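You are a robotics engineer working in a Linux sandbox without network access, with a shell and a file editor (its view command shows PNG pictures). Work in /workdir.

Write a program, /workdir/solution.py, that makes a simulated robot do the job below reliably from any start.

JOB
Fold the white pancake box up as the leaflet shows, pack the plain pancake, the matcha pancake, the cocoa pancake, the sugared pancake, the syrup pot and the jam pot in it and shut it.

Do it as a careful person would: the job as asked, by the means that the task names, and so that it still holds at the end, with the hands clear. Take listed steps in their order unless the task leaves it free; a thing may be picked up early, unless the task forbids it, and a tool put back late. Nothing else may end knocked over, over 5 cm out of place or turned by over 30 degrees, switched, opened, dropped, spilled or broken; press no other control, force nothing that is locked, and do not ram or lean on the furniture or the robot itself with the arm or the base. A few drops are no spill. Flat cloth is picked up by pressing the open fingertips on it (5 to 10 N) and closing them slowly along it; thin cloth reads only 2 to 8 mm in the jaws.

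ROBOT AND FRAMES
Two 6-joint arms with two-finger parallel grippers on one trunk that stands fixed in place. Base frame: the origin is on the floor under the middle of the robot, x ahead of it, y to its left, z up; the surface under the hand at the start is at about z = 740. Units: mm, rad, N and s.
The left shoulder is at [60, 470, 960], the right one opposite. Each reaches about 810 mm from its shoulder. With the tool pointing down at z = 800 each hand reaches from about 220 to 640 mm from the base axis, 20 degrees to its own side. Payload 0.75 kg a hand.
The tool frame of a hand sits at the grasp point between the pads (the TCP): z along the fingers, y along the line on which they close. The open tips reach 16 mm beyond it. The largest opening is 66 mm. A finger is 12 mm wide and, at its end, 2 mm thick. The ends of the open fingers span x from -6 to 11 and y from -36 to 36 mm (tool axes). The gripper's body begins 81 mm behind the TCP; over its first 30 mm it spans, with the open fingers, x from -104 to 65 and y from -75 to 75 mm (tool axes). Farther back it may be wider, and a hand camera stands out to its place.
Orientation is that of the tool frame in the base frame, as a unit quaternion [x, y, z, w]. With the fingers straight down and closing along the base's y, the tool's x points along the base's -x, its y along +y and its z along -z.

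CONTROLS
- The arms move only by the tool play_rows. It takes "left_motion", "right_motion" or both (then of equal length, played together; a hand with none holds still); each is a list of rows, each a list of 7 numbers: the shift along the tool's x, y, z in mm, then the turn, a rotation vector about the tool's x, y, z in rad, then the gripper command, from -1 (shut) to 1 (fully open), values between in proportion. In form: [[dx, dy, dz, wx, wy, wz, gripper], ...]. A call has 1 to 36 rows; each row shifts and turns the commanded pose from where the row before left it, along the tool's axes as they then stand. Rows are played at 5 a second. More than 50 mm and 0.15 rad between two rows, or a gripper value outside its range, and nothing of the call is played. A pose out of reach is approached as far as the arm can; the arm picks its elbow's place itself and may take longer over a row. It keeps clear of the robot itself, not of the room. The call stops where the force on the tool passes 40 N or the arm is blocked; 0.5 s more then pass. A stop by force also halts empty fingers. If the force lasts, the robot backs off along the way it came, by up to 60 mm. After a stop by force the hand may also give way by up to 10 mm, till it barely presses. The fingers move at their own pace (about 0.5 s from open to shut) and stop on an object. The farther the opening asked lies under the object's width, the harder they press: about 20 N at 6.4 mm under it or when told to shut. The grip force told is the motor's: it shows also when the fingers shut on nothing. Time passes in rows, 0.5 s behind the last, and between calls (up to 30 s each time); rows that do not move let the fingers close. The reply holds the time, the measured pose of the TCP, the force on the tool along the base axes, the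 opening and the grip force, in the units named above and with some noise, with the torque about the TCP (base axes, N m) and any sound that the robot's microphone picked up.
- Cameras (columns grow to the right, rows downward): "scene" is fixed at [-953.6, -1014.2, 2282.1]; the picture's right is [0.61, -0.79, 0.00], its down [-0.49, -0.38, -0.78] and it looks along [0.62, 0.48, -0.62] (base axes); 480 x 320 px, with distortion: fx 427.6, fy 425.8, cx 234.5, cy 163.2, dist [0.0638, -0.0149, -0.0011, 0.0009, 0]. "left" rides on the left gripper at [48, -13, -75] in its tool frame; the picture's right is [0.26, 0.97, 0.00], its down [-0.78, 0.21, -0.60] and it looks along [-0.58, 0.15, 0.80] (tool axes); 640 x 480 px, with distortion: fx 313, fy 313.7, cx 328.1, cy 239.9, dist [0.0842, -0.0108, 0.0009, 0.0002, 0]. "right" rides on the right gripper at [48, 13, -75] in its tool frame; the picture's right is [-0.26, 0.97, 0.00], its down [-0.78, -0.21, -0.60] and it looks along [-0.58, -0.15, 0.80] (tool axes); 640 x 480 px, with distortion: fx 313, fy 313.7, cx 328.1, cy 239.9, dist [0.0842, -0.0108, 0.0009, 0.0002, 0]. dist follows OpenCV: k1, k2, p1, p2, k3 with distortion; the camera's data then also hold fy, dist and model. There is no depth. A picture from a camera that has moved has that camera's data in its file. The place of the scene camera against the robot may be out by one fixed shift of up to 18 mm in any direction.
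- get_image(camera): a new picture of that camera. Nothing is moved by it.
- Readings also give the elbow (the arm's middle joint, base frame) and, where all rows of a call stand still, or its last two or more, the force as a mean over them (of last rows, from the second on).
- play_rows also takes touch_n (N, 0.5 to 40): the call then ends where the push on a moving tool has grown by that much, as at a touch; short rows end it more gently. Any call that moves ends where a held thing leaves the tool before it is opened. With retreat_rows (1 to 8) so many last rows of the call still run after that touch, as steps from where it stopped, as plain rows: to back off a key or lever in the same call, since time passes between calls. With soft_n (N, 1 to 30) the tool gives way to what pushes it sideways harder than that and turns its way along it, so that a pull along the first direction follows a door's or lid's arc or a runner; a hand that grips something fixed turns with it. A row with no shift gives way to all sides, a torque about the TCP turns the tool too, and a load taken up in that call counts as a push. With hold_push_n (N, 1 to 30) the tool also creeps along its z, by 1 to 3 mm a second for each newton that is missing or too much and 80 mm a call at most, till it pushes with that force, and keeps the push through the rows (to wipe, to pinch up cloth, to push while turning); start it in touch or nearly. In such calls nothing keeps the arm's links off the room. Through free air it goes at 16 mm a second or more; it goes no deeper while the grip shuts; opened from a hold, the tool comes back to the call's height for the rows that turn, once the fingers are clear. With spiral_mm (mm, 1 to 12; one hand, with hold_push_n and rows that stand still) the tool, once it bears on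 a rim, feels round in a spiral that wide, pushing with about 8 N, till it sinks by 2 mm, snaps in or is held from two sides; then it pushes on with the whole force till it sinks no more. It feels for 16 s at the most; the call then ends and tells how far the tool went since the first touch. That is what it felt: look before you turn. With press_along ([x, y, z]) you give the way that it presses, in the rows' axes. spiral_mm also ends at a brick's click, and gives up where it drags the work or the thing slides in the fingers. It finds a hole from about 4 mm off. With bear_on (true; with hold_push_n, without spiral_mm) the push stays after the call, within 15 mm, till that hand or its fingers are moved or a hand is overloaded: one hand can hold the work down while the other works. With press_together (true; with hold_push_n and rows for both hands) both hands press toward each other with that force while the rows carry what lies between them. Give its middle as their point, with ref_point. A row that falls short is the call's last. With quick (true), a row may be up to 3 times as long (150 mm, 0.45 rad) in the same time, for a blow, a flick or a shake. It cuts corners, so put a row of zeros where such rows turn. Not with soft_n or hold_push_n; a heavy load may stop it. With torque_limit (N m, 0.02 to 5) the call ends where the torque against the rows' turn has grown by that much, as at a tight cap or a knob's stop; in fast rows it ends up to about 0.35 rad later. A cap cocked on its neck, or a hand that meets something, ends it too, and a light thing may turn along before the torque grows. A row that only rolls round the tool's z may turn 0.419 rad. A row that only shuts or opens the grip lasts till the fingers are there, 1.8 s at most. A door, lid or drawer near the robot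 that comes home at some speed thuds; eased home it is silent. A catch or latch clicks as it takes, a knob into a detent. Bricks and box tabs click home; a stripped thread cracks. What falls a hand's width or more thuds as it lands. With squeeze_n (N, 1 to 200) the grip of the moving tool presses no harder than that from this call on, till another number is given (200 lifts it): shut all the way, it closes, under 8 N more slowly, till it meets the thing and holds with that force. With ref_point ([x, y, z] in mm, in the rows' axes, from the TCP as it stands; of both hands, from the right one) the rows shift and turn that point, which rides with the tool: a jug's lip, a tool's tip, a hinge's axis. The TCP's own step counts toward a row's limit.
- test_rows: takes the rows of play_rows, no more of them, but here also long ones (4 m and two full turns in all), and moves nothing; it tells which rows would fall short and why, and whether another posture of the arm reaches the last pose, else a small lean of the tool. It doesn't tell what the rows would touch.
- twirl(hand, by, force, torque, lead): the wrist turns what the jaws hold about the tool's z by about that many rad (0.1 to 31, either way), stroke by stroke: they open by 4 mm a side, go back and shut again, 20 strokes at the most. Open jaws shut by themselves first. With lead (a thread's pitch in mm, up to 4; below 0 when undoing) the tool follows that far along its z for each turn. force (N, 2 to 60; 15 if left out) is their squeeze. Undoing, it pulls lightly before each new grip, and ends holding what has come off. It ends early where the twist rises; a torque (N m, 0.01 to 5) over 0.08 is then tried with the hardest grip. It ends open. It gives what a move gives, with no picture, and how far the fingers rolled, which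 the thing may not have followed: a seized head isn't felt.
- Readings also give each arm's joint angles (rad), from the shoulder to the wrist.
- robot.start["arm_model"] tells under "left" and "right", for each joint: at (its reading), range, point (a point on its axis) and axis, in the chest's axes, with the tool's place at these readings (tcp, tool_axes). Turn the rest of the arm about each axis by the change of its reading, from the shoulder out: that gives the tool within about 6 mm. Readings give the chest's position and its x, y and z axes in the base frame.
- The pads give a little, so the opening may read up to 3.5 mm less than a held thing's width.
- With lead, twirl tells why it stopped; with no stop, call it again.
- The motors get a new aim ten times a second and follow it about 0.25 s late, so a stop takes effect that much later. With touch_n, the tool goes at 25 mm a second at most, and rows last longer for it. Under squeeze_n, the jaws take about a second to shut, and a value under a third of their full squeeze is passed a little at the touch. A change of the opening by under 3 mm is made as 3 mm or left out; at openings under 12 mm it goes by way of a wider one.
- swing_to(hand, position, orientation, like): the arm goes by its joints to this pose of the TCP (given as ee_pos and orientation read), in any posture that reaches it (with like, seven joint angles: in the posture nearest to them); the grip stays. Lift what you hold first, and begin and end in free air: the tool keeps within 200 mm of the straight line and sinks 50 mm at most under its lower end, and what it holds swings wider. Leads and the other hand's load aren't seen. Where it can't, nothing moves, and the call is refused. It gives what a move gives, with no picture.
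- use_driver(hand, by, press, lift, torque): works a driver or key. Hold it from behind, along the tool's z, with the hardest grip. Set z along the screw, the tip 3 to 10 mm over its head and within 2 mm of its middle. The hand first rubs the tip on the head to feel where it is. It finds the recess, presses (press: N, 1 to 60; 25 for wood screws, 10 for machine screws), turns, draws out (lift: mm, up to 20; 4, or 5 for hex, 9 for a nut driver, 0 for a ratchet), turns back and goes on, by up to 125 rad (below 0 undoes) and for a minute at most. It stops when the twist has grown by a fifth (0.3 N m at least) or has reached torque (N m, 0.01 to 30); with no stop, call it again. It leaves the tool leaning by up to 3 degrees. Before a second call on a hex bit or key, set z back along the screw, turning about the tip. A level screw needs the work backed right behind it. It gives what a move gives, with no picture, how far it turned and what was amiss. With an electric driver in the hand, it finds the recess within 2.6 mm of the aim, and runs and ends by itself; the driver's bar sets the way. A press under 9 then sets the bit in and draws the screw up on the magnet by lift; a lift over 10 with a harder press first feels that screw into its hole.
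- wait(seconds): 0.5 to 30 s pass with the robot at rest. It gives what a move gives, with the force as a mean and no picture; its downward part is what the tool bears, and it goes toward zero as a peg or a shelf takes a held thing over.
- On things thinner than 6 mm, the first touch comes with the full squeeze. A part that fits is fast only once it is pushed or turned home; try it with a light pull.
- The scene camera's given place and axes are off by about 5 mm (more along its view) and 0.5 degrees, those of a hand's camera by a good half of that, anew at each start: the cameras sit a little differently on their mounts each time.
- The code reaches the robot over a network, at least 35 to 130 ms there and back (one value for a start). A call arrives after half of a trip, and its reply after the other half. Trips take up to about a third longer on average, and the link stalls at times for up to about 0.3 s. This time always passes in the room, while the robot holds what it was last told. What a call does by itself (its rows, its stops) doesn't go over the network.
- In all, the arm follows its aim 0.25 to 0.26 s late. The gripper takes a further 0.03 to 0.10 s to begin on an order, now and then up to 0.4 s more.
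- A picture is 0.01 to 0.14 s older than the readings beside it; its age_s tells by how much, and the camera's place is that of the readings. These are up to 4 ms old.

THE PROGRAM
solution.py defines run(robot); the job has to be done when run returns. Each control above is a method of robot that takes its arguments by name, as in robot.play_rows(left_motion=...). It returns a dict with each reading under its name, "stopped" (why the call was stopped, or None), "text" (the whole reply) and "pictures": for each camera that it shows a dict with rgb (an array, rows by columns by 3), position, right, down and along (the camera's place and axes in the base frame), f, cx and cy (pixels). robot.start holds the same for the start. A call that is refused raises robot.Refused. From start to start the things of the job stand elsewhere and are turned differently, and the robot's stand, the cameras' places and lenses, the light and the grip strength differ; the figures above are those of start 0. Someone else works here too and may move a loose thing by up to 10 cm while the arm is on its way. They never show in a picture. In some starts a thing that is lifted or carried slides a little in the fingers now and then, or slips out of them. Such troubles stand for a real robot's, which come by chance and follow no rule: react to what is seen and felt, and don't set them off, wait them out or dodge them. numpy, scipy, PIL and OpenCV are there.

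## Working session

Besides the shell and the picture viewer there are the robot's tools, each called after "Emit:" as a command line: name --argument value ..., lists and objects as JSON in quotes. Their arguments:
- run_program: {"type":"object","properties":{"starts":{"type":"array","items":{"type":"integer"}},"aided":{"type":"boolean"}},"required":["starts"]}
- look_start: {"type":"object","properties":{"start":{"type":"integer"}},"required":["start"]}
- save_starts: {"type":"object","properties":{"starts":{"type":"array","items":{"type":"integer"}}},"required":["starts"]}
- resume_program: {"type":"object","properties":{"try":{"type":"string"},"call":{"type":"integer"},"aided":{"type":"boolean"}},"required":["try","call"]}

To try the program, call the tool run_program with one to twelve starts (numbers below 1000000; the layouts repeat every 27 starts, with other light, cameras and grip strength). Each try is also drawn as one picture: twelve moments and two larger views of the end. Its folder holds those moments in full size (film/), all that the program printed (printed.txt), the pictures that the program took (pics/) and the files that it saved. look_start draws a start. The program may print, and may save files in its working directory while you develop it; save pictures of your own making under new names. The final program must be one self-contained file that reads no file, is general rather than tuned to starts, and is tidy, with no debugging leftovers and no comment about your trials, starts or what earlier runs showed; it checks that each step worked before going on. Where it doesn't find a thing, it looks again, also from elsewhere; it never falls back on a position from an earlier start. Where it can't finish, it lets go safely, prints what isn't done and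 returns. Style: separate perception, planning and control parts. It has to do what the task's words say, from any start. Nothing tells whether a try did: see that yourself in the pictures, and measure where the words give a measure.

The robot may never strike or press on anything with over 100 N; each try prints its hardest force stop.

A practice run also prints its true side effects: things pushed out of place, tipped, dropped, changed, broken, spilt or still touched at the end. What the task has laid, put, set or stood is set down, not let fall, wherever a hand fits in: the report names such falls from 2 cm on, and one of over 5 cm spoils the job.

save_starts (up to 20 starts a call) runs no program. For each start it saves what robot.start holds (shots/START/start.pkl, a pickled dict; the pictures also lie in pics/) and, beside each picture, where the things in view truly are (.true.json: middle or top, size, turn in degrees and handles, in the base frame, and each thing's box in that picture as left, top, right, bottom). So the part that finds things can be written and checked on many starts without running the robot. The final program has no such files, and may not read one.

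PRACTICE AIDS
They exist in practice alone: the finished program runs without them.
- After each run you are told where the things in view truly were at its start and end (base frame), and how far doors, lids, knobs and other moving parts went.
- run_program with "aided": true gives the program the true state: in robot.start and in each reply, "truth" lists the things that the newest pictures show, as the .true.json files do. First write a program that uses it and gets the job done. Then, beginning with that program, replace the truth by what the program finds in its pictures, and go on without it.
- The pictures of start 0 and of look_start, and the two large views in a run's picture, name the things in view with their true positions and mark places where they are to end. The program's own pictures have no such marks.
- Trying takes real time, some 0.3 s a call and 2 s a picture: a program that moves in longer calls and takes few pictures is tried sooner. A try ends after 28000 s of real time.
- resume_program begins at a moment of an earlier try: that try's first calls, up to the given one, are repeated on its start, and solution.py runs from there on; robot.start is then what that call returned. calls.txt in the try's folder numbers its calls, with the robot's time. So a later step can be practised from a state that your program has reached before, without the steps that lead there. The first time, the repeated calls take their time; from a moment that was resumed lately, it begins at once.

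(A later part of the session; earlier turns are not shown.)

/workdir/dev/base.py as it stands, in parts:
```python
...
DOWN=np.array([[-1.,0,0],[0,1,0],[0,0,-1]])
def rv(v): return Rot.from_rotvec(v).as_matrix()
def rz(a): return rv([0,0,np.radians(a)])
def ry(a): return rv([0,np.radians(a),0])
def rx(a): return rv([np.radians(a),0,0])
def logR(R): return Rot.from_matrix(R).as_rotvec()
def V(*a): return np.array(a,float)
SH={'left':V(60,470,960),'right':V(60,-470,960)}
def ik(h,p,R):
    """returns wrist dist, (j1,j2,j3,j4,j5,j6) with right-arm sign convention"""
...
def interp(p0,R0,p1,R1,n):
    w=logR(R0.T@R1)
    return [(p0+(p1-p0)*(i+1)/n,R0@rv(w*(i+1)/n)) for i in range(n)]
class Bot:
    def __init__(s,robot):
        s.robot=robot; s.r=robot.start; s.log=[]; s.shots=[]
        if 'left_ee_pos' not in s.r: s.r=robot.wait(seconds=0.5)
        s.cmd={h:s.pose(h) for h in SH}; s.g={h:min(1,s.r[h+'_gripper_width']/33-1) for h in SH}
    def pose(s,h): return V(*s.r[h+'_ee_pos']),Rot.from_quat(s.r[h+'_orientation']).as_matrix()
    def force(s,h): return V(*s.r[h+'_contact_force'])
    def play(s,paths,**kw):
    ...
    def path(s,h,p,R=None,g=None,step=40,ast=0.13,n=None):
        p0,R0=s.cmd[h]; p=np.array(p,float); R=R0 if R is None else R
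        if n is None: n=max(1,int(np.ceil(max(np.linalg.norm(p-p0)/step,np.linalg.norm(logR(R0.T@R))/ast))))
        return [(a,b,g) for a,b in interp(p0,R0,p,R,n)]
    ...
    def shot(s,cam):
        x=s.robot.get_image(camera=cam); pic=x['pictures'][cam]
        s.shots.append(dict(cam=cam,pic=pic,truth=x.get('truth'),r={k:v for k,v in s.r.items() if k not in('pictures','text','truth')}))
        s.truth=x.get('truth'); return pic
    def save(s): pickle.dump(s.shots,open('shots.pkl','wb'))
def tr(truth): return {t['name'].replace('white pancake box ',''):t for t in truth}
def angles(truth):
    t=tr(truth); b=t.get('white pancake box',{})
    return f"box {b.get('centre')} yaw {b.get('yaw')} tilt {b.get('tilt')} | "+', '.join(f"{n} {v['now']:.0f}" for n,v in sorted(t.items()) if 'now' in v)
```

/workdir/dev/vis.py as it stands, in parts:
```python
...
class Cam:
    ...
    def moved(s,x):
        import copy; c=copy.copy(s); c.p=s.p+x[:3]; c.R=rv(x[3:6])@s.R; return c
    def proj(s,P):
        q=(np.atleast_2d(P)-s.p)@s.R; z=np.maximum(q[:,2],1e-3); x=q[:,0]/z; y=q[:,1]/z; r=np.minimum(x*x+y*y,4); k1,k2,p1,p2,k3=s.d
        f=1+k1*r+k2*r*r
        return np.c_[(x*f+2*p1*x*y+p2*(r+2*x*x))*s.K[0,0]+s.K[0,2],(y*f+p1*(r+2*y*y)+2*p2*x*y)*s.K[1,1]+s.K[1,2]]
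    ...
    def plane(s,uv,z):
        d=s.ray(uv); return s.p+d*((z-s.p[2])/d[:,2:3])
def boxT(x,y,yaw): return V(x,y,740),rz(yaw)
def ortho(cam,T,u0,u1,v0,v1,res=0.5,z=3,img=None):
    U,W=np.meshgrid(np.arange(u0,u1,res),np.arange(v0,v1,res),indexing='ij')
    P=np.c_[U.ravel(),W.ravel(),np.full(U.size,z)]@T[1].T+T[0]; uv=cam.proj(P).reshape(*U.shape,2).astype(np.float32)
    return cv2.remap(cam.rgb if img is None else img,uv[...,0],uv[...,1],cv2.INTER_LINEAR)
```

View /tmp/a.png

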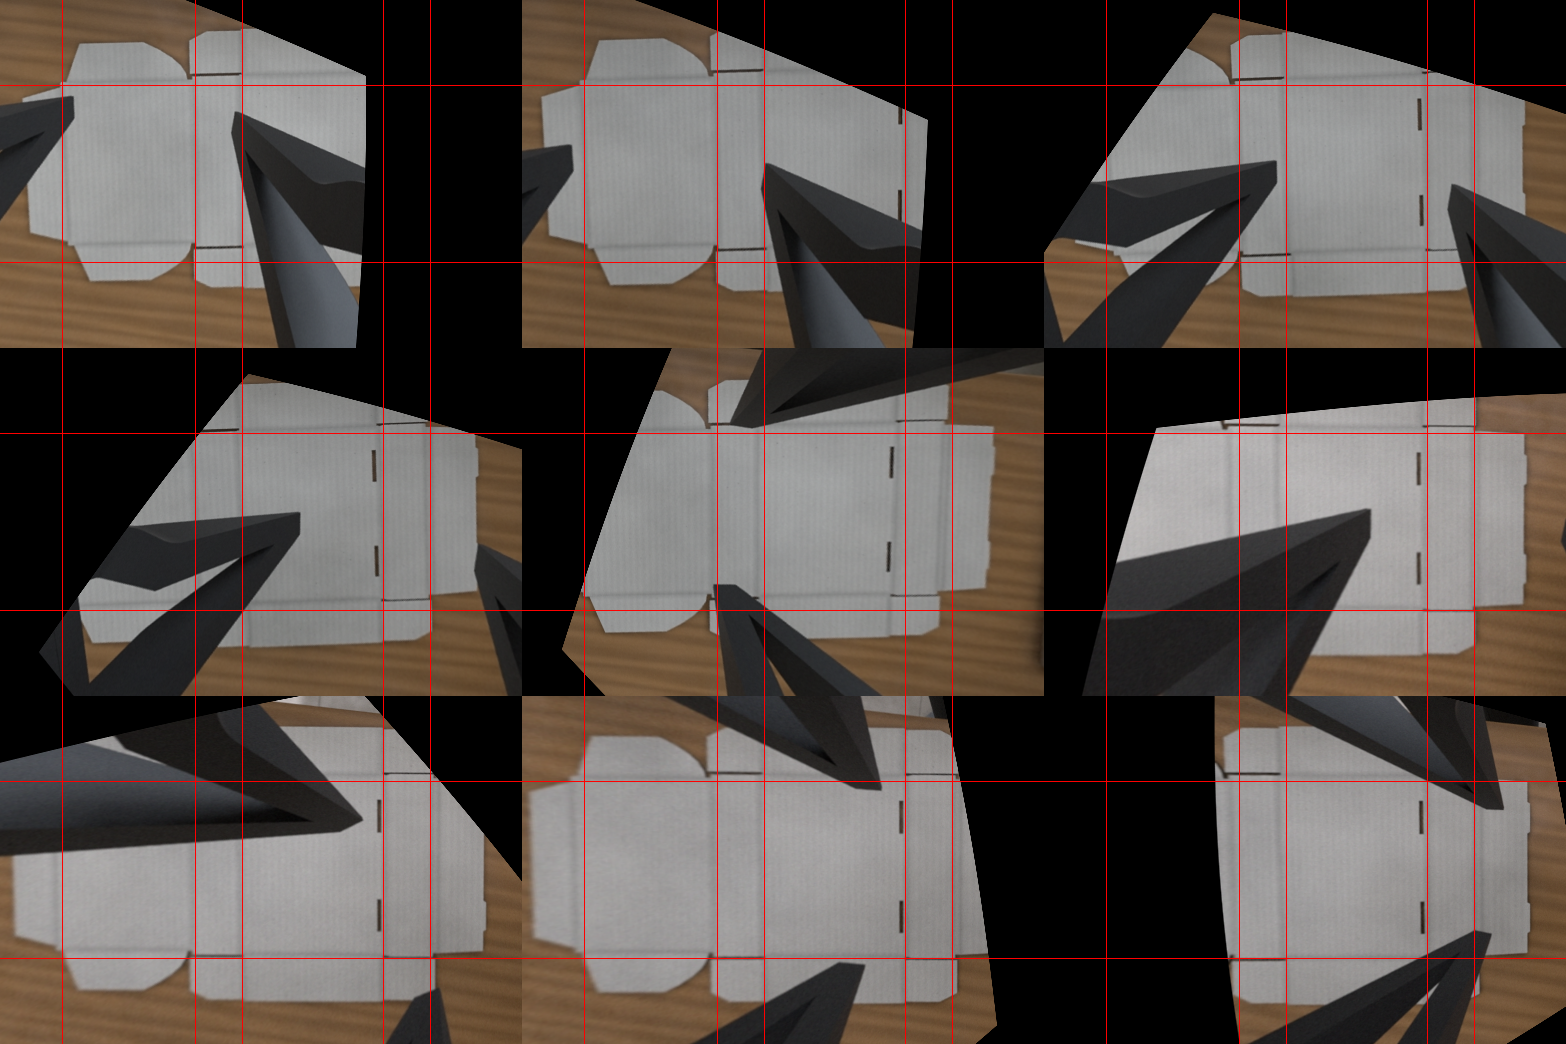

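```bash
cd /workdir/dev; cat > fit0.py <<'EOF'
from vis import *
S=pickle.load(open('../runs/005_start5/shots.pkl','rb'))
T=boxT(424,-85,6)
half=[(0,191.5),(36,191.5),(37,194.5),(67,194.5),(68,191.5),(98,191.5),(98,141),(100,141),(100,134),(103,134),(145,134),(153,115),(153,80),(154.6,78),(154.6,-78),(153,-80),(153,-119),(143,-138),(103,-138),(97,-139),(112,-144),(125,-156),(135,-172),(143,-192),(143,-266),(97,-283),(97,-287.6),(90,-287.6),(78,-333),(0,-333)]
poly=np.array(half+[(-u,v) for u,v in half[-2:0:-1]])
def samples(poly,step=5,sign=1):
    P=[];N=[]
    for a,b in zip(poly,np.roll(poly,-1,0)):
        L=np.linalg.norm(b-a)
        if L<12: continue
        t=(b-a)/L
        for s in np.arange(4,L-3,step): P.append(a+t*s); N.append([-t[1]*sign,t[0]*sign])
    return np.array(P),np.array(N)
P,N=samples(poly)
fm={}
for h in SH:
    m=np.max([cv2.GaussianBlur(s['pic']['rgb'],(0,0),1.5)[...,0] for s in S if s['cam']==h],0)<100
    fm[h]=cv2.dilate(m.astype(np.uint8),np.ones((7,7)))
def W(P,z=3): return np.c_[P,np.broadcast_to(z,len(P))]@T[1].T+T[0]
acc=[];X=[]
for s in S:
    c0=Cam(s['pic']); im=cv2.GaussianBlur(c0.rgb.astype(np.float32),(0,0),0.8); sig=im[...,2]
    x=np.zeros(6)
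    for rng in(22,15,8,4,3,3):
        c=c0.moved(x); d=np.arange(-rng,rng+.01,0.25)
        uv=c.proj(W((P[:,None]+N[:,None]*d[None,:,None]).reshape(-1,2))).reshape(len(P),-1,2)
        ok=((uv>2)&(uv<[637,477])).all((1,2))&(map_coordinates(fm[s['cam']],[uv[...,1],uv[...,0]],order=0).max(1)==0)
        v=map_coordinates(sig,[uv[...,1],uv[...,0]],order=3); g=-np.gradient(v,axis=1); k=g.argmax(1); ok&=(k>0)&(k<len(d)-1)
        tgt=uv[np.arange(len(P)),k][ok]
        def res(x):
            q=(c0.moved(x).plane(tgt,743)-T[0])@T[1]; return np.r_[((q[:,:2]-P[ok])*N[ok]).sum(1),x[:3]/20,x[3:]/0.2]
        r=least_squares(res,x,loss='soft_l1',f_scale=0.5,x_scale=[1,1,1,.01,.01,.01]); x=r.x
    c=c0.moved(x); h=s['cam']; p=V(*s['r'][h+'_ee_pos']); R=Rot.from_quat(s['r'][h+'_orientation']).as_matrix()
    pt=c.p+rv(x[3:])@(p-c0.p)
    print(h,p,ok.sum(),'res %.2f'%np.median(abs(r.fun)),'dTCP',pt-p,'rot',np.degrees(x[3:]),'| tool',R.T@(pt-p),np.degrees(R.T@x[3:]))
    o=ortho(c,T,-170,170,-345,205,0.35).astype(np.float32); m=ortho(c,T,-170,170,-345,205,0.35,img=(1-fm[h])*255)>250
    o/=np.percentile(o[m],80,axis=0)/200; o[~m]=np.nan; acc.append(o.astype(np.float16))
o=np.nan_to_num(np.nanmean(np.array(acc,np.float32),0)).clip(0,255).astype(np.uint8)
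cv2.polylines(o,[np.round((poly[:,::-1]+[345,170])/0.35*16).astype(np.int32)],True,(255,0,0),1,cv2.LINE_AA,4)
cv2.imwrite('/tmp/a.png',o[...,::-1])
EOF
python3 fit0.py 2>&1 | grep -v -i warn
```

```text
  o=np.nan_to_num(np.nanmean(np.array(acc,np.float32),0)).clip(0,255).astype(np.uint8)
right [ 352.2 -250.2  945.7] 117 res 0.26 dTCP [1.3 6.3 4.6] rot [-0.3 -2.4 -1.3] | tool [ 0.   6.2 -4.8] [-0.1 -2.4  1.3]
right [ 418.7 -248.6 1004.6] 109 res 0.38 dTCP [-2.6  5.3  1.6] rot [-0.2 -3.2 -1.5] | tool [ 2.9  5.3 -0.6] [-0.3 -3.3  1.5]
right [ 402.  -121.9  967.4] 114 res 0.26 dTCP [-0.9  7.6  1.5] rot [-0.7 -2.5 -2.2] | tool [0.7 7.7 0.8] [ 0.3 -3.   1.6]
right [382.2 -63.5 960.1] 96 res 0.23 dTCP [ 13.7 -17.2  11.5] rot [ 2.7  1.2 -0.2] | tool [-10.5 -12.2 -18.9] [-2.8  1.1  0.1]
right [ 400.2 -148.5  941.3] 122 res 0.29 dTCP [9.2 5.6 4.2] rot [ 0.8 -0.5 -0.8] | tool [-8.6 -5.  -6. ] [-0.1 -1.   0.8]
right [ 399.3 -247.7  941.9] 144 res 0.26 dTCP [-2.5  7.4  4.8] rot [ 0.2 -3.  -1. ] | tool [-6.4  2.7 -6. ] [ 2.8 -0.2  1.5]
right [ 431.9 -327.1  904.9] 72 res 0.24 dTCP [ -5.  -12.4  -4.8] rot [ 3.4 -4.8  0.1] | tool [  3.8 -12.4   5.7] [-3.2 -4.8 -1.1]
right [ 399.  -201.3  875.1] 108 res 0.24 dTCP [-1.2  1.5  3.3] rot [-0.2 -2.4 -1.3] | tool [-2.2  1.3 -2.8] [2.6 0.2 0.7]
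right [ 329.2 -151.   885.1] 142 res 0.30 dTCP [-2.4  7.9  3.9] rot [ 0.9 -2.6 -0.8] | tool [ 2.7  7.9 -3.6] [-1.  -2.6  0.7]
right [ 445.1 -168.1  885.6] 91 res 0.25 dTCP [-15.4   2.7   3.9] rot [ 2.  -5.8  0.4] | tool [14.8 -5.2 -3.9] [-4.6 -4.  -0.5]
left [379.5 103.9 962.2] 92 res 0.29 dTCP [-1.  -3.5 -6. ] rot [ 1.  -1.3  0.1] | tool [-0.7 -1.3  6.8] [-1.  -1.3  0.1]
left [402.5  51.  950.8] 152 res 0.25 dTCP [ 3.7 -4.7 -5.8] rot [ 0.4 -0.7  0.6] | tool [-6.4  0.9  5.3] [-0.7  0.  -0.6]
left [402.4  23.  931.9] 174 res 0.26 dTCP [ 0.1 -1.9 -6. ] rot [ 0.5 -1.1  0.4] | tool [-2.  0.  6.] [-1.1  0.5 -0.4]
left [398.7  83.5 861.4] 84 res 0.16 dTCP [ 0.1 -5.4 -4.3] rot [ 0.8 -1.4  0.1] | tool [-6.2  0.2  3.1] [-1.3  0.8 -0.4]
left [331.   23.9 860.8] 129 res 0.24 dTCP [ 4.7 -5.9 -2.3] rot [ 0.7 -0.   0.7] | tool [-7.2 -2.8  1.4] [-0.5  0.3 -0.7]
left [479.2  50.6 879.2] 107 res 0.22 dTCP [  5.3  -6.3 -13.9] rot [-0.3 -1.6  0.1] | tool [-8.1  1.4 13.9] [-1.2 -1.1 -0.1]
```

View /tmp/a.png

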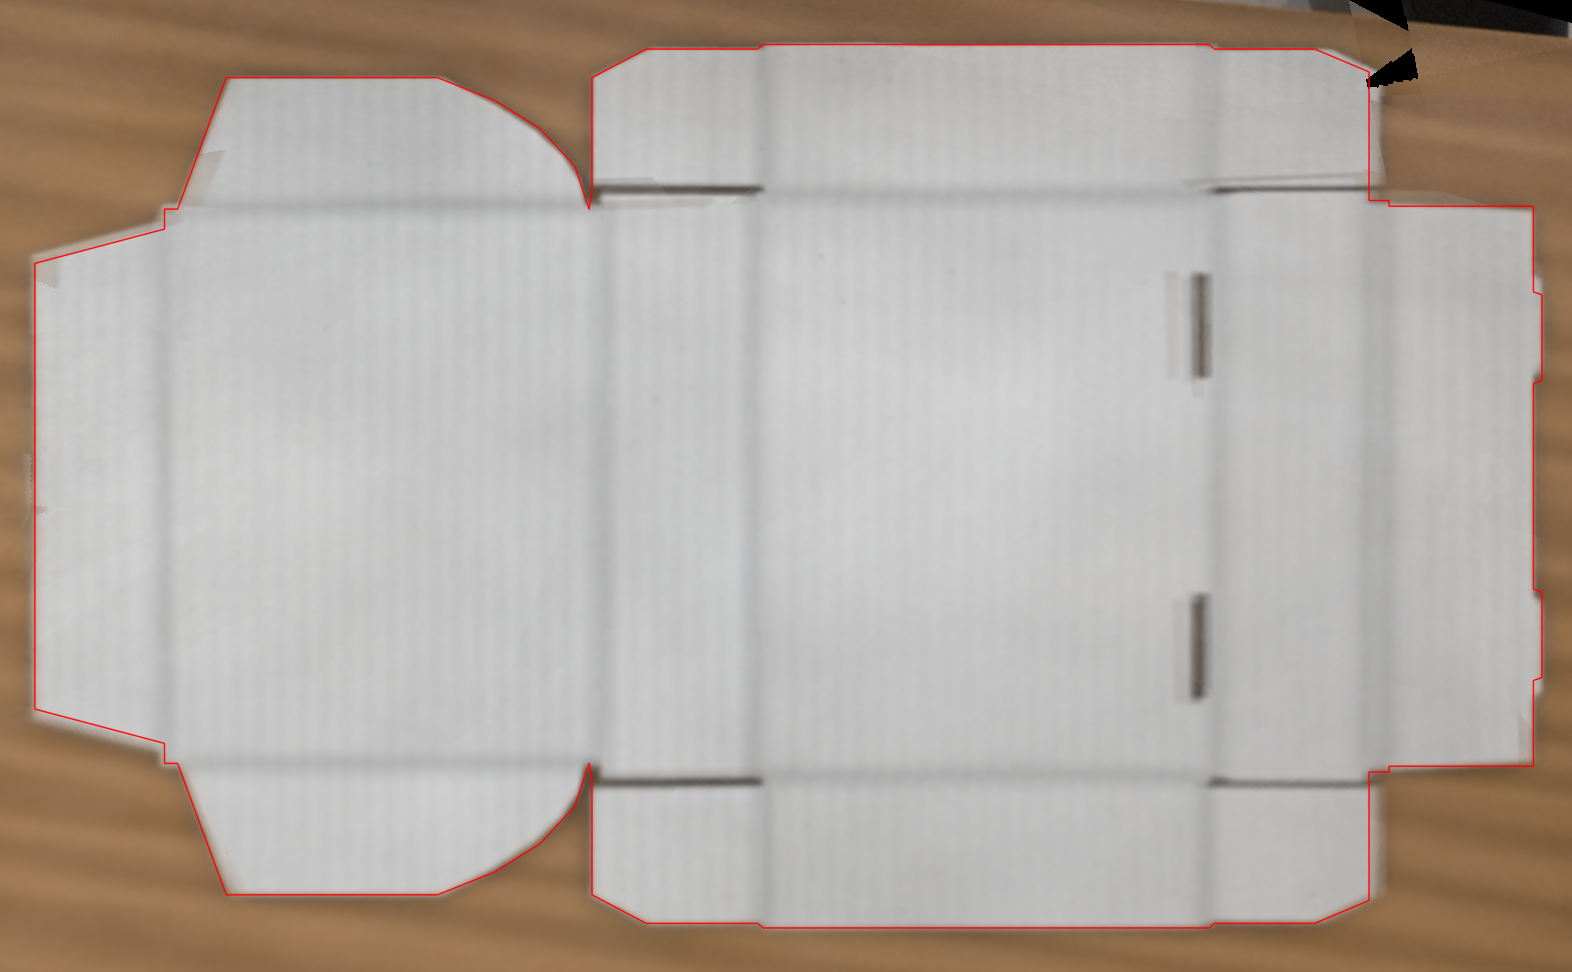

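```bash
cd /workdir; cat > solution.py <<'EOF'
import sys; sys.path.insert(0,'/workdir/dev')
from base import *
def run(robot):
    b=Bot(robot); rng=np.random.default_rng(0); D=[]
    def rec(): D.append({h:(b.cmd[h],b.pose(h),b.r[h+'_joint angles'],b.force(h),b.r[h+'_ft_torque']) for h in SH})
    def both(f,**kw):
        pa={h:b.path(h,*f[h],**kw) for h in SH}; n=max(map(len,pa.values())); b.play({h:b.path(h,*f[h],n=n) for h in SH}); rec()
    rec()
    sg={'left':1,'right':-1}
    both({h:(V(380,230*sg[h],900),rx(-20*sg[h])@DOWN) for h in SH})
    for ax in range(3):
        for d in [4]*8+[-4]*12+[4]*4:
            both({h:(b.cmd[h][0]+d*np.eye(3)[ax],) for h in SH})
    for i in range(20):
        both({h:(V(rng.uniform(300,460),rng.uniform(150,300)*sg[h],rng.uniform(850,920)),rx(-rng.uniform(0,40)*sg[h])@ry(rng.uniform(-25,25))@rz(-rng.uniform(0,90)*sg[h])@DOWN) for h in SH})
        for k in range(2):
            both({h:(b.cmd[h][0]+rng.normal(0,8,3),) for h in SH},step=5)
    pickle.dump((D,robot.start['arm_model']),open('D.pkl','wb'))
EOF
```

```text
(no output)
```

Emit:
run_program --starts '[5]'

```text
start 5: the program ran to its end; ended at 158 s after 133 calls; force stops 0; side effects: none; picture: runs/006_start5/film.png
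truly, at the start (base frame, mm): white pancake box middle [424.0, -85.0, 741.0], turned -174.0 degrees; plain pancake middle [354.0, 323.0, 756.0], turned 93.0 degrees; white pancake box inside top [424.0, -87.0, 743.0], turned -174.0 degrees; matcha pancake middle [358.0, 237.0, 756.0], turned 173.0 degrees; cocoa pancake middle [444.0, 327.0, 756.0], turned -107.0 degrees; sugared pancake middle [448.0, 242.0, 756.0], turned -27.0 degrees; syrup pot middle [533.0, 332.0, 756.0], turned -87.0 degrees; jam pot middle [538.0, 246.0, 756.0], turned -87.0 degrees; steel tray middle [448.0, 285.0, 746.0], turned -87.0 degrees; white pancake box right front ear middle [286.0, 8.0, 741.0], turned to -0.0 degrees (shut 90.0, open 0.0); white pancake box right side middle [297.0, -99.0, 741.0], turned to 0.0 degrees (shut 90.0, open 0.0); white pancake box front wall middle [413.0, 22.0, 741.0], turned to -0.0 degrees (shut 90.0, open 0.0); white pancake box wall top middle [410.0, 52.0, 741.0], turned to -0.0 degrees (shut 90.0, open 0.0); white pancake box inner wall middle [407.0, 81.0, 741.0], turned to -0.0 degrees (shut 90.0, open 0.0); white pancake box right back ear middle [308.0, -206.0, 741.0], turned to 0.0 degrees (shut 90.0, open 0.0); white pancake box back wall middle [436.0, -193.0, 741.0], turned to -0.0 degrees (shut 90.0, open 0.0)
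truly, at the end (base frame, mm): white pancake box middle [424.0, -85.0, 741.0], turned -174.0 degrees; plain pancake middle [354.0, 323.0, 756.0], turned 93.0 degrees; white pancake box inside top [424.0, -87.0, 743.0], turned -174.0 degrees; matcha pancake middle [358.0, 237.0, 756.0], turned 173.0 degrees; cocoa pancake middle [444.0, 327.0, 756.0], turned -107.0 degrees; sugared pancake middle [448.0, 242.0, 756.0], turned -27.0 degrees; syrup pot middle [533.0, 332.0, 756.0], turned -87.0 degrees; jam pot middle [538.0, 246.0, 756.0], turned -87.0 degrees; white pancake box back wall middle [436.0, -193.0, 741.0], turned to -0.0 degrees (shut 90.0, open 0.0); white pancake box right back ear middle [308.0, -206.0, 741.0], turned to 0.0 degrees (shut 90.0, open 0.0); white pancake box lid middle [446.0, -295.0, 741.0], turned to 0.0 degrees (shut 90.0, open 0.0); steel tray middle [448.0, 285.0, 746.0], turned -87.0 degrees; white pancake box left back ear middle [563.0, -179.0, 741.0], turned to 0.0 degrees (shut 90.0, open 0.0); white pancake box right side middle [297.0, -99.0, 741.0], turned to 0.0 degrees (shut 90.0, open 0.0); white pancake box left side middle [552.0, -72.0, 741.0], turned to 0.0 degrees (shut 90.0, open 0.0); white pancake box right lid wing middle [330.0, -311.0, 741.0], turned to 0.0 degrees (shut 90.0, open 0.0)
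truly, parts that move: white pancake box right front ear turns from 90 (shut) to 0 (open) degrees: -0 at the start, -0 to -0 on the way, -0 at the end; white pancake box right side turns from 90 (shut) to 0 (open) degrees: 0 at the start, 0 to 0 on the way, 0 at the end; white pancake box front wall turns from 90 (shut) to 0 (open) degrees: -0 at the start, -0 to -0 on the way, -0 at the end; white pancake box wall top turns from 90 (shut) to 0 (open) degrees: -0 at the start, -0 to -0 on the way, -0 at the end; white pancake box inner wall turns from 90 (shut) to 0 (open) degrees: -0 at the start, -0 to -0 on the way, -0 at the end; white pancake box right back ear turns from 90 (shut) to 0 (open) degrees: 0 at the start, 0 to 0 on the way, 0 at the end; white pancake box back wall turns from 90 (shut) to 0 (open) degrees: -0 at the start, -0 to -0 on the way, -0 at the end; white pancake box lid turns from 90 (shut) to 0 (open) degrees: 0 at the start, 0 to 0 on the way, 0 at the end
```

```bash
cd /workdir/dev; cat >> base.py <<'EOF'
UA,FA,TL,OFF=305.9,300.,200.,0.1955
def fk(h,q):
    A=rv([0,0,q[0]]); B=A@rv([0,q[1],0]); C=B@rv([0,q[2],0]); D=C@rv([0,0,q[3]]); E=D@rv([0,q[4],0]); R=E@rv([0,0,q[5]])
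    e=SH[h]+UA*B[:,2]; w=e+FA*C[:,2]; p=w+TL*R[:,2]
    ax=[A[:,2],B[:,1],C[:,1],D[:,2],E[:,1],R[:,2]]; pt=[SH[h],SH[h],e,w,w,w]
    J=np.array([np.r_[np.cross(a,p-o),a] for a,o in zip(ax,pt)]).T
    return p,R,J
EOF
python3 - <<'EOF'
from base import *
D,am=pickle.load(open('../runs/006_start5/D.pkl','rb'))
for h in SH:
  for i,d in enumerate(D):
    c,m,q,F,Tq=d[h]; qc=ik(h,*c)[1]; qm=ik(h,*m)[1]; J=fk(h,qm)[2]
    tau=J.T@np.r_[F/1000,Tq]
    if (h=='left' and (i<2 or 48<i<100)) or (h=='right' and (i<2 or 72<i<90)): print(h[0],i,c[0],'e',m[0]-c[0],'dq mrad',np.round((qm-qc)*1000).astype(int),'tau',np.round(tau*10).astype(int))
EOF
```

```text
l 0 [ 354.9  349.5 1024.4] e [0. 0. 0.] dq mrad [0 0 0 0 0 0] tau [0 1 1 1 0 0]
l 1 [380. 230. 900.] e [2.2 0.2 9.6] dq mrad [ -1 -17 -15  18  18 -20] tau [ 0 -7 -6 -1  0  0]
l 49 [380. 230. 900.] e [ 2.5 -1.1 -2.6] dq mrad [ -2  14 -12   8   1  -7] tau [ 2  0 -9  0 -7  0]
l 50 [380. 230. 904.] e [ 0.7 -0.3 -6.6] dq mrad [-1 21 -6  4  0 -3] tau [ 1  9  2  1 -4  0]
l 51 [380. 230. 908.] e [ -1.5   0.6 -10.8] dq mrad [-1 26  1  1 -2 -1] tau [ 0 12  5  1 -3  0]
l 52 [380. 230. 912.] e [ -2.2   1.  -12.6] dq mrad [-2 28  5  1 -5  0] tau [-2 13  8  0 -1  0]
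l 53 [380. 230. 916.] e [ -1.5   0.8 -11.9] dq mrad [-1 29  2  2 -3 -3] tau [ 4 10  7  2 -1  0]
l 54 [380. 230. 920.] e [ -2.1   0.7 -12.4] dq mrad [-2 29  4  1 -3 -3] tau [ 0 16 12  2  0  0]
l 55 [380. 230. 924.] e [ -2.    1.  -12.1] dq mrad [-1 27  5  2 -4 -3] tau [ 3 12 10  3  0  0]
l 56 [380. 230. 928.] e [ -1.7   0.9 -11.4] dq mrad [-1 26  3  2 -1 -2] tau [ 1 15 10  2 -1  0]
l 57 [380. 230. 932.] e [ -1.9   0.8 -11.4] dq mrad [-2 25  4  2 -2 -2] tau [ 2 12  9  2 -1  0]
l 58 [380. 230. 928.] e [-1.2  1.  -7. ] dq mrad [-1 18 -3  7  8 -8] tau [ 1  5 -3  0 -3  0]
l 59 [380. 230. 924.] e [ 0.5  0.  -2.7] dq mrad [-1 12 -8  7  8 -8] tau [ 2  0 -9  0 -5  0]
l 60 [380. 230. 920.] e [ 0.7  0.  -0.7] dq mrad [-1  6 -7  8  6 -9] tau [ -3  -5 -11  -2  -4   0]
l 61 [380. 230. 916.] e [ 0.4 -0.3  1.2] dq mrad [ -3   0  -6   8   6 -11] tau [ 5 -3 -8  1 -3  0]
l 62 [380. 230. 912.] e [ 1.8 -0.9  4.9] dq mrad [ -1  -6 -10   6   8  -5] tau [ 3 -8 -8  0 -1  0]
l 63 [380. 230. 908.] e [ 1.8 -0.8  5.4] dq mrad [ -1  -7 -11   7   9  -8] tau [-3 -7 -8 -3  0  0]
l 64 [380. 230. 904.] e [ 1.9 -0.8  5.3] dq mrad [-2 -8 -9  8  6 -8] tau [  1 -11 -10  -1  -1   0]
l 65 [380. 230. 900.] e [ 1.3 -0.5  5.2] dq mrad [ -2 -10  -6   8   5  -7] tau [-2 -5 -4 -1  1  0]
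l 66 [380. 230. 896.] e [ 1.1 -0.4  5.7] dq mrad [ -1 -10  -7   7   9  -6] tau [ 2 -9 -9  0 -1  0]
l 67 [380. 230. 892.] e [ 1.4 -0.4  5.9] dq mrad [ -1 -10  -8   8   9  -8] tau [ 0 -4 -1  0  2  0]
l 68 [380. 230. 888.] e [ 2.1 -0.5  6.7] dq mrad [ -1 -11 -10  10  10 -10] tau [ 5 -9 -8  1 -1  0]
l 69 [380. 230. 884.] e [ 1.7 -0.8  6. ] dq mrad [ -1 -10  -9   6   9  -7] tau [ 1 -9 -9  0 -1  0]
l 70 [380. 230. 888.] e [ 1.4 -0.7  2. ] dq mrad [-1 -2 -4  4  0 -4] tau [ 3 -3  0  1  0  0]
l 71 [380. 230. 892.] e [-0.5  0.2 -2.7] dq mrad [-2  6  1  3 -1 -2] tau [-3  5  8  0  2  0]
l 72 [380. 230. 896.] e [-2.1  1.2 -6.3] dq mrad [-2 13  3  5  1 -2] tau [2 3 7 1 2 0]
l 73 [380. 230. 900.] e [-1.9  1.3 -8.7] dq mrad [ 0 21  1  4  2 -2] tau [-1 12 11  1  1  0]
l 74 [401.9 190.5 852.9] e [0.5 2.1 2.6] dq mrad [  3  -9   5   3   1 -10] tau [ 0  7 20  1 11  0]
l 75 [383.3 188.7 842.9] e [-0.1  2.1 -5.5] dq mrad [ -1  19 -10  11  12  -5] tau [  4  -3 -15   1  -8   0]
l 76 [386.6 197.1 841.9] e [-0.7 -1.  -6.4] dq mrad [ -6  24 -16   7  12 -11] tau [  3  -3 -11   0  -5   0]
l 77 [398.5 207.6 919.8] e [-1.8 -2.2 -8.7] dq mrad [ -9  27 -13  14  10 -14] tau [  7   0 -16  -3  -9   0]
l 78 [393.2 206.5 926.1] e [ 0.7 -1.5 -8.9] dq mrad [ -4  29 -13   6   4  -8] tau [  9   4 -11  -1 -10   0]
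l 79 [404.  212.8 928.2] e [-3.   0.5 -5.6] dq mrad [-2  8  7  2  0 -7] tau [-5  3  5  0  1 -1]
l 80 [313.4 274.9 905.1] e [ 3.9 -1.6 -2.6] dq mrad [ -1  20 -18   4   3  -2] tau [  6   3 -11   1 -10   0]
l 81 [310.  265.5 919. ] e [-1.5  1.7 -8.6] dq mrad [-1 23  4  5 -3 -2] tau [ 1 10  6  3 -4  1]
l 82 [322.6 276.1 924.1] e [-2.8 -1.2 -5.2] dq mrad [-8 12  5  1 -3 -9] tau [ 3  7  8  3  0 -1]
l 83 [370.5 293.2 885. ] e [ 1.3 -1.1  5.2] dq mrad [ -6 -11  -7  10   5  -9] tau [-1 -5 -5 -1  1  0]
l 84 [367.4 284.5 874.8] e [ 1.8 -0.4  6. ] dq mrad [ -3 -14  -7  10   6  -8] tau [ 3 -6 -7  1 -1  0]
l 85 [361.4 298.  872.5] e [ 1.3 -1.4 -1. ] dq mrad [ -6   9 -11   9   5 -10] tau [  4  -3 -12   0  -6   0]
l 86 [323.8 295.9 912.3] e [ 0.4 -1.5 -2.5] dq mrad [-4 16 -9  2  6  2] tau [  3   2 -12  -1  -7   0]
l 87 [318.1 300.9 894.3] e [ 1.5 -2.2  4.7] dq mrad [-5 -9 -8  2  5 -6] tau [ -1  -7 -11  -4   0   0]
l 88 [317.5 302.5 899.8] e [ 0.1 -1.2 -1.6] dq mrad [-4  8 -3 -1 -1 -1] tau [ 1  4  1  0 -4  0]
l 89 [355.1 214.5 917.6] e [-2.   2.3  3.9] dq mrad [  4 -15   3  -1  15  -1] tau [ 0  5 15  1  8  0]
l 90 [346.9 206.2 919.8] e [-0.4  0.8  1.8] dq mrad [ 1 -4 -3  4 11 -4] tau [ 0 -3 -4 -1  0  0]
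l 91 [355.2 217.4 929. ] e [-2.5  0.6 -6.7] dq mrad [ -4  13   4   6   2 -10] tau [-3 12  7  0 -1  0]
l 92 [365.  286.5 853. ] e [ 2.9 -1.9  7.7] dq mrad [ -4 -18  -8   9   4 -12] tau [-1 -9 -7 -2  0  0]
l 93 [361.  286.4 841.1] e [ 2.3 -1.8  8.2] dq mrad [ -2 -20  -8  12  11 -16] tau [ 0 -9 -6 -1  2  0]
l 94 [341.8 290.5 838.8] e [-1.  -1.2 -2.3] dq mrad [ -2  11  -6   5   7 -10] tau [  6   2 -11  -1  -6   0]
l 95 [441.  226.6 874.1] e [-2.7  2.5  3.9] dq mrad [  5 -17  10   7   8   3] tau [-7 -4  9  2  7  0]
l 96 [449.2 211.1 872.2] e [-2.3  2.5  4.4] dq mrad [  6 -16  10   3  10   0] tau [-7  1 13  2  8  0]
l 97 [447.6 207.6 876.3] e [-2.3  1.6  0.4] dq mrad [ 3 -5  7  1  6 -2] tau [-5  3 13  2  6  0]
l 98 [383.7 163.3 918.7] e [ 0.6  0.4 -7. ] dq mrad [  0  21 -12   6  18 -12] tau [  0   1 -15   0  -7  -1]
l 99 [378.8 150.5 924.6] e [-1.4  2.2 -7.9] dq mrad [ -2  14   4  17   6 -18] tau [ 5 11 10  0  3  0]
r 0 [ 289.5  -22.1 1060.8] e [0. 0. 0.] dq mrad [0 0 0 0 0 0] tau [ 3 -1 -2  1 -1  0]
r 1 [ 380. -230.  900.] e [ 0.7  1.2 -0.9] dq mrad [ -4  14 -15   9  20 -10] tau [ -1   3 -11   1  -7   0]
r 73 [ 380. -230.  900.] e [-4.  -1.3 -9.3] dq mrad [ -6  17  13  22  -3 -18] tau [ 1 10  9 -1  1  0]
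r 74 [ 397.1 -259.4  888.1] e [-2.2  0.2  3.7] dq mrad [ -1 -13   9   6   3   1] tau [ 7  0 14 -3  8  0]
r 75 [ 391.2 -263.8  885.5] e [-0.1  2.2  2.9] dq mrad [ 1  0 -6  9 12  0] tau [-2 -3 -7  2 -2  0]
r 76 [ 402.1 -269.1  888.3] e [-1.5  1.8  4.2] dq mrad [  0 -10   6  13   4  -6] tau [ 3  3 13 -3  6  0]
r 77 [ 410.2 -208.3  859.5] e [-0.4  1.1 -1.5] dq mrad [-4 11 -7 15 15 -1] tau [-3  1 -8  2 -4  0]
r 78 [ 422.1 -218.4  871.6] e [-6.1  1.1 -9.5] dq mrad [ 3 19  9 14  4 -5] tau [ 3 11  6 -1 -1  0]
r 79 [ 419.6 -206.7  887.3] e [ -4.8  -1.  -12.2] dq mrad [-2 24 11 15  1 -6] tau [-1 15  7 -2 -3  0]
r 80 [ 353.8 -172.5  881.5] e [-0.6  0.4 -6.7] dq mrad [ -6  22  -5  30  12 -30] tau [ -3  -1 -18   1  -7  -1]
r 81 [ 349.8 -169.9  879.5] e [-0.7  0.3 -5.7] dq mrad [ -5  18  -4  26  11 -23] tau [ -2   5 -10   1  -4   0]
r 82 [ 332.2 -169.5  884.9] e [ 0.2 -0.4 -4.9] dq mrad [ -9  16  -3  32  11 -32] tau [ -2   4 -14   2  -6   0]
r 83 [ 451.8 -219.   903. ] e [-2.4  1.6  4.2] dq mrad [ -1 -12   8  18   1 -11] tau [ 2  5 19 -2 10  0]
r 84 [ 456.9 -214.4  913.4] e [-1.1 -0.3  3.8] dq mrad [ -5 -10   5  15   3  -7] tau [-1  3 18 -3 10  0]
r 85 [ 469.5 -217.8  907.5] e [-4.2  1.2  3.5] dq mrad [  1 -15  15  14  -1  -5] tau [ 6  3 19 -1 11  0]
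r 86 [ 428.3 -288.5  868.6] e [-2.1  1.6 -8.5] dq mrad [ -2  26  -3  19   6 -19] tau [  1   2 -18   3 -10   0]
r 87 [ 431.4 -293.2  869.5] e [-3.8  2.3 -9.1] dq mrad [ 1 24  3 20  3 -9] tau [-3 13  8 -3 -1  0]
r 88 [ 425.3 -281.8  875.3] e [-1.9  0.6 -9.1] dq mrad [ -5  25   1  23   1 -18] tau [-6  6 -7 -1 -8  0]
r 89 [ 442.1 -183.9  858.7] e [ 0.7 -1.   5.7] dq mrad [ -7 -15   7  13  -1 -16] tau [-1  5 18 -2 10  0]
```

```bash
cd /workdir/dev; cat > plot.py <<'EOF'
import numpy as np, cv2
COL=[(200,0,0),(0,0,220),(0,150,0),(0,140,220),(160,0,160),(100,100,100)]
def panel(series,title='',w=520,h=300,line=True):
    im=np.full((h,w,3),255,np.uint8); X=np.concatenate([np.asarray(s[0],float) for s in series]); Y=np.concatenate([np.asarray(s[1],float) for s in series])
    x0,x1,y0,y1=np.nanmin(X),np.nanmax(X)+1e-9,np.nanmin(Y),np.nanmax(Y)+1e-9
    f=lambda x,y:(int(45+(x-x0)/(x1-x0)*(w-55)),int(h-20-(y-y0)/(y1-y0)*(h-40)))
    for t in np.linspace(0,1,5):
        y=y0+t*(y1-y0); x=x0+t*(x1-x0); cv2.line(im,f(x0,y),f(x1,y),(225,)*3); cv2.line(im,f(x,y0),f(x,y1),(225,)*3)
        cv2.putText(im,'%.3g'%y,(0,f(x0,y)[1]+4),0,0.4,(0,0,0)); cv2.putText(im,'%.3g'%x,(f(x,y0)[0]-22,h-4),0,0.4,(0,0,0))
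    for s,c in zip(series,COL*9):
        pts=[f(x,y) for x,y in zip(*s) if np.isfinite(x+y)]
        for p in pts: cv2.circle(im,p,2,c,-1)
        if line: cv2.polylines(im,[np.array(pts)],False,c,1,cv2.LINE_AA)
    cv2.putText(im,title,(50,14),0,0.5,(0,0,0)); return im
def grid(ps,cols,out='/tmp/a.png'):
    while len(ps)%cols: ps.append(np.zeros_like(ps[0]))
    cv2.imwrite(out,np.vstack([np.hstack(ps[k:k+cols]) for k in range(0,len(ps),cols)]))
EOF
python3 - <<'EOF'
from base import *
from plot import *
D,am=pickle.load(open('../runs/006_start5/D.pkl','rb'))
ps=[]
for h in SH:
  dq=[];tau=[];A=[];Fs=[]
  for i,d in enumerate(D):
    c,m,q,F,Tq=d[h]; qc=ik(h,*c)[1]; qm=ik(h,*m)[1]; J=fk(h,qm)[2].copy(); J[:3]/=1000
    dq.append((qm-qc)*1000); Ji=np.linalg.inv(J.T)[:3]; A.append(np.c_[Ji*(qc-qm),Ji]); Fs.append(F)
  dq=np.array(dq); A=np.vstack(A); Fs=np.concatenate(Fs); k=np.linalg.lstsq(A,Fs,rcond=None)[0]; print(h,k,np.std(A@k-Fs),np.std(Fs))
  n=np.arange(len(dq))
  ps+= [panel([(n,dq[:,j]) for j in range(3)],h+' j123',780),panel([(n,dq[:,j]) for j in range(3,6)],h+' j456',780)]
grid(ps,2)
EOF
```

```text
left [-27.  -42.  -60.6  -4.4 -12.3   9.   -0.4  -0.3   0.1   0.6  -0.2   0.5] 1.0577127876418955 2.2631185675634025
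right [-30.1 -49.7 -64.7  -4.9  -6.3   5.4   0.2   0.2  -0.   -0.1   0.1  -0.1] 0.9219579077270057 2.5314739163389044
```

View /tmp/a.png

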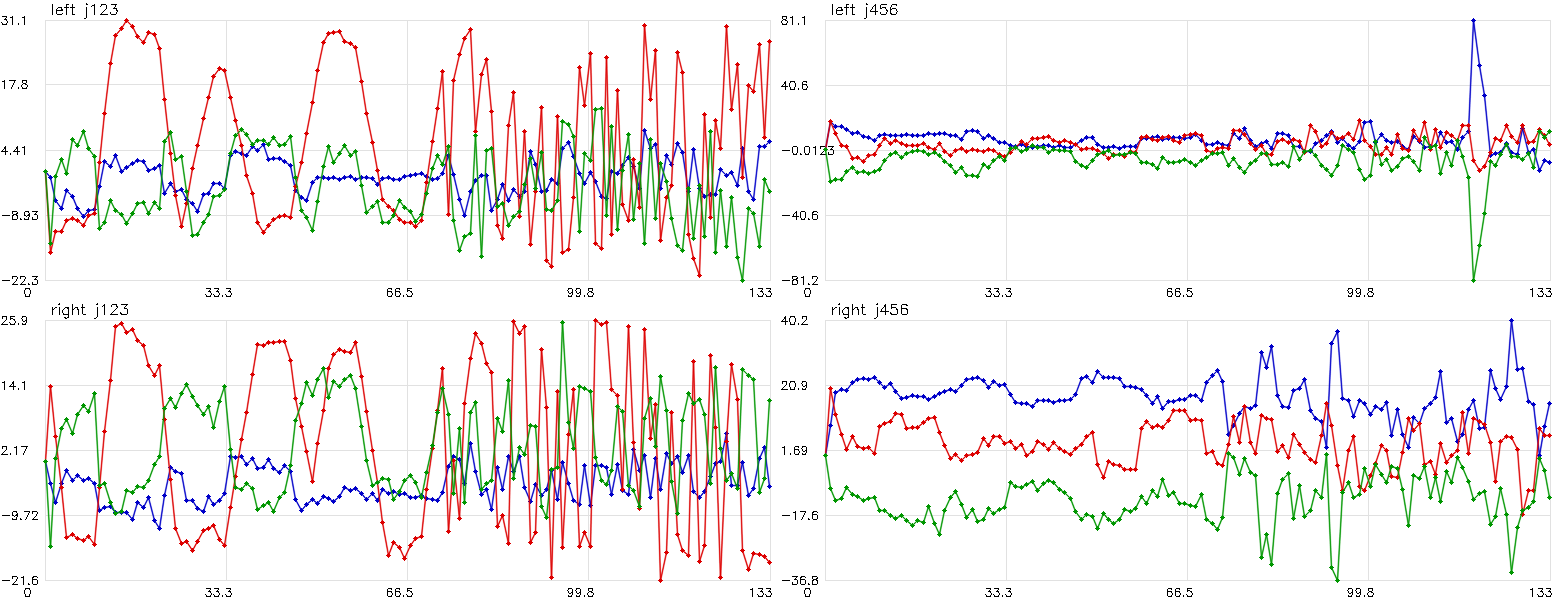

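```bash
cd /workdir; cat > dev/ctl.py <<'EOF'
from base import *
DELTA=V(5,19,10,2,4,2)/1000
def G(w): return w/33-1
class Bot2(Bot):
    """goal poses are of the finger tip (16 mm past the TCP), in the box frame"""
    def __init__(s,robot,T,off):
        super().__init__(robot); s.T=T; s.off=off
        s.des={h:s.pose(h) for h in SH}; s.dir={h:np.zeros(6) for h in SH}; s.trim={h:np.zeros(3) for h in SH}
    def to_read(s,h,p,R):
        dp,dr=s.off[h]; Rw=s.T[1]@R; pw=s.T[0]+s.T[1]@V(*p)-16*Rw[:,2]
        return pw-dp, rv(-np.radians(dr))@Rw
    def from_read(s,h,p,R):
        dp,dr=s.off[h]; Rw=rv(np.radians(dr))@R
        return s.T[1].T@(p+dp+16*Rw[:,2]-s.T[0]), s.T[1].T@Rw
    def tip(s,h): return s.from_read(h,*s.pose(h))
    def goal(s,h): return s.from_read(h,*s.des[h])
    def run(s,paths,**kw):
        out={}
        for h,path in paths.items():
            o=[]; q0=ik(h,*s.des[h])[1]
            for e in path:
                p,R=s.to_read(h,e[0],e[1]); d,q=ik(h,p,R)
                if d>600: print('   reach',h,d)
                s.dir[h]=np.clip(s.dir[h]+((q-q0+np.pi)%(2*np.pi)-np.pi)/0.002,-1,1); q0=q; s.des[h]=(p,R)
                x=fk(h,q)[2]@(s.dir[h]*DELTA-V(0,.006,0,0,0,0))
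                o.append((p+x[:3]+s.trim[h],rv(x[3:])@R,None if len(e)<3 or e[2] is None else G(e[2])))
            out[h]=o
        return s.play(out,**kw)
    def seg(s,h,pts,step=25,ast=0.09):
        p0,R0=s.goal(h); out=[]
        for e in pts:
            p=V(*e[0]); R=R0 if len(e)<2 or e[1] is None else e[1]; g=e[2] if len(e)>2 else None
            n=max(1,int(np.ceil(max(np.linalg.norm(p-p0)/step,np.linalg.norm(logR(R0.T@R))/ast))))
            out+=[(a,b,g) for a,b in interp(p0,R0,p,R,n)]; p0,R0=p,R
        return out
    def mv(s,h,p,R=None,g=None,step=25,tag='',**kw):
        s.run({h:s.seg(h,[(p,R,g)],step)},**kw); s.rep(h,tag)
    def mvs(s,h,pts,step=25,tag='',**kw):
        s.run({h:s.seg(h,pts,step)},**kw); s.rep(h,tag)
    def rep(s,h,tag=''):
        p=s.tip(h)[0]; t=tr(s.r.get('truth') or []); b=t.get('white pancake box',{})
        print(tag,h[0],'goal',s.goal(h)[0],'e',p-s.goal(h)[0],'F',s.T[1].T@s.force(h),'w',s.r[h+'_gripper_width'],b.get('centre'),b.get('yaw'),b.get('tilt'),', '.join(f"{n} {v['now']:.0f}" for n,v in sorted(t.items()) if abs(v.get('now',0))>0.9))
def tool(az,tilt,roll=0):
    """fingers lean so that they point toward azimuth az; roll 0: tool x points back along -az (camera behind)"""
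    return rz(az)@ry(-tilt)@DOWN@rz(roll)
OFF5={'right':(V(-1,6.5,4),V(0,-2.6,-1.2)),'left':(V(2,-4,-5),V(.6,-1,.4))}
T5=(V(424,-85,740),rz(6))
EOF
cat > solution.py <<'EOF'
import sys; sys.path.insert(0,'/workdir/dev')
from ctl import *
def run(robot):
    b=Bot2(robot,T5,OFF5)
    RR=tool(0,35,-90); RL=tool(-70,30)
    b.mv('right',(-170,-50,120),RR,0)
    b.mv('left',(20,50,60),RL,0)
    for z in (20,10,3,-5,-15,-30): b.mv('left',(20,50,z))
    for z in (30,10,0,-8): b.mv('right',(-170,-50,z))
    b.shot('right')
    for u in (-160,-155,-150,-145): b.mv('right',(u,-50,-5))
    b.shot('right'); b.shot('left')
    for u,z in ((-142,5),(-138,12),(-132,20),(-120,28),(-105,30)): b.mv('right',(u,-50,z),step=5)
    b.shot('right'); b.shot('left')
    for u in (-135,-95,-135,-85,-135,-75,-135): b.mv('right',(u,-50,30),step=10)
    b.shot('right'); b.shot('left')
    robot.wait(seconds=10); b.mv('right',(-140,-50,30))
    b.save()
EOF
```

```text
(no output)
```

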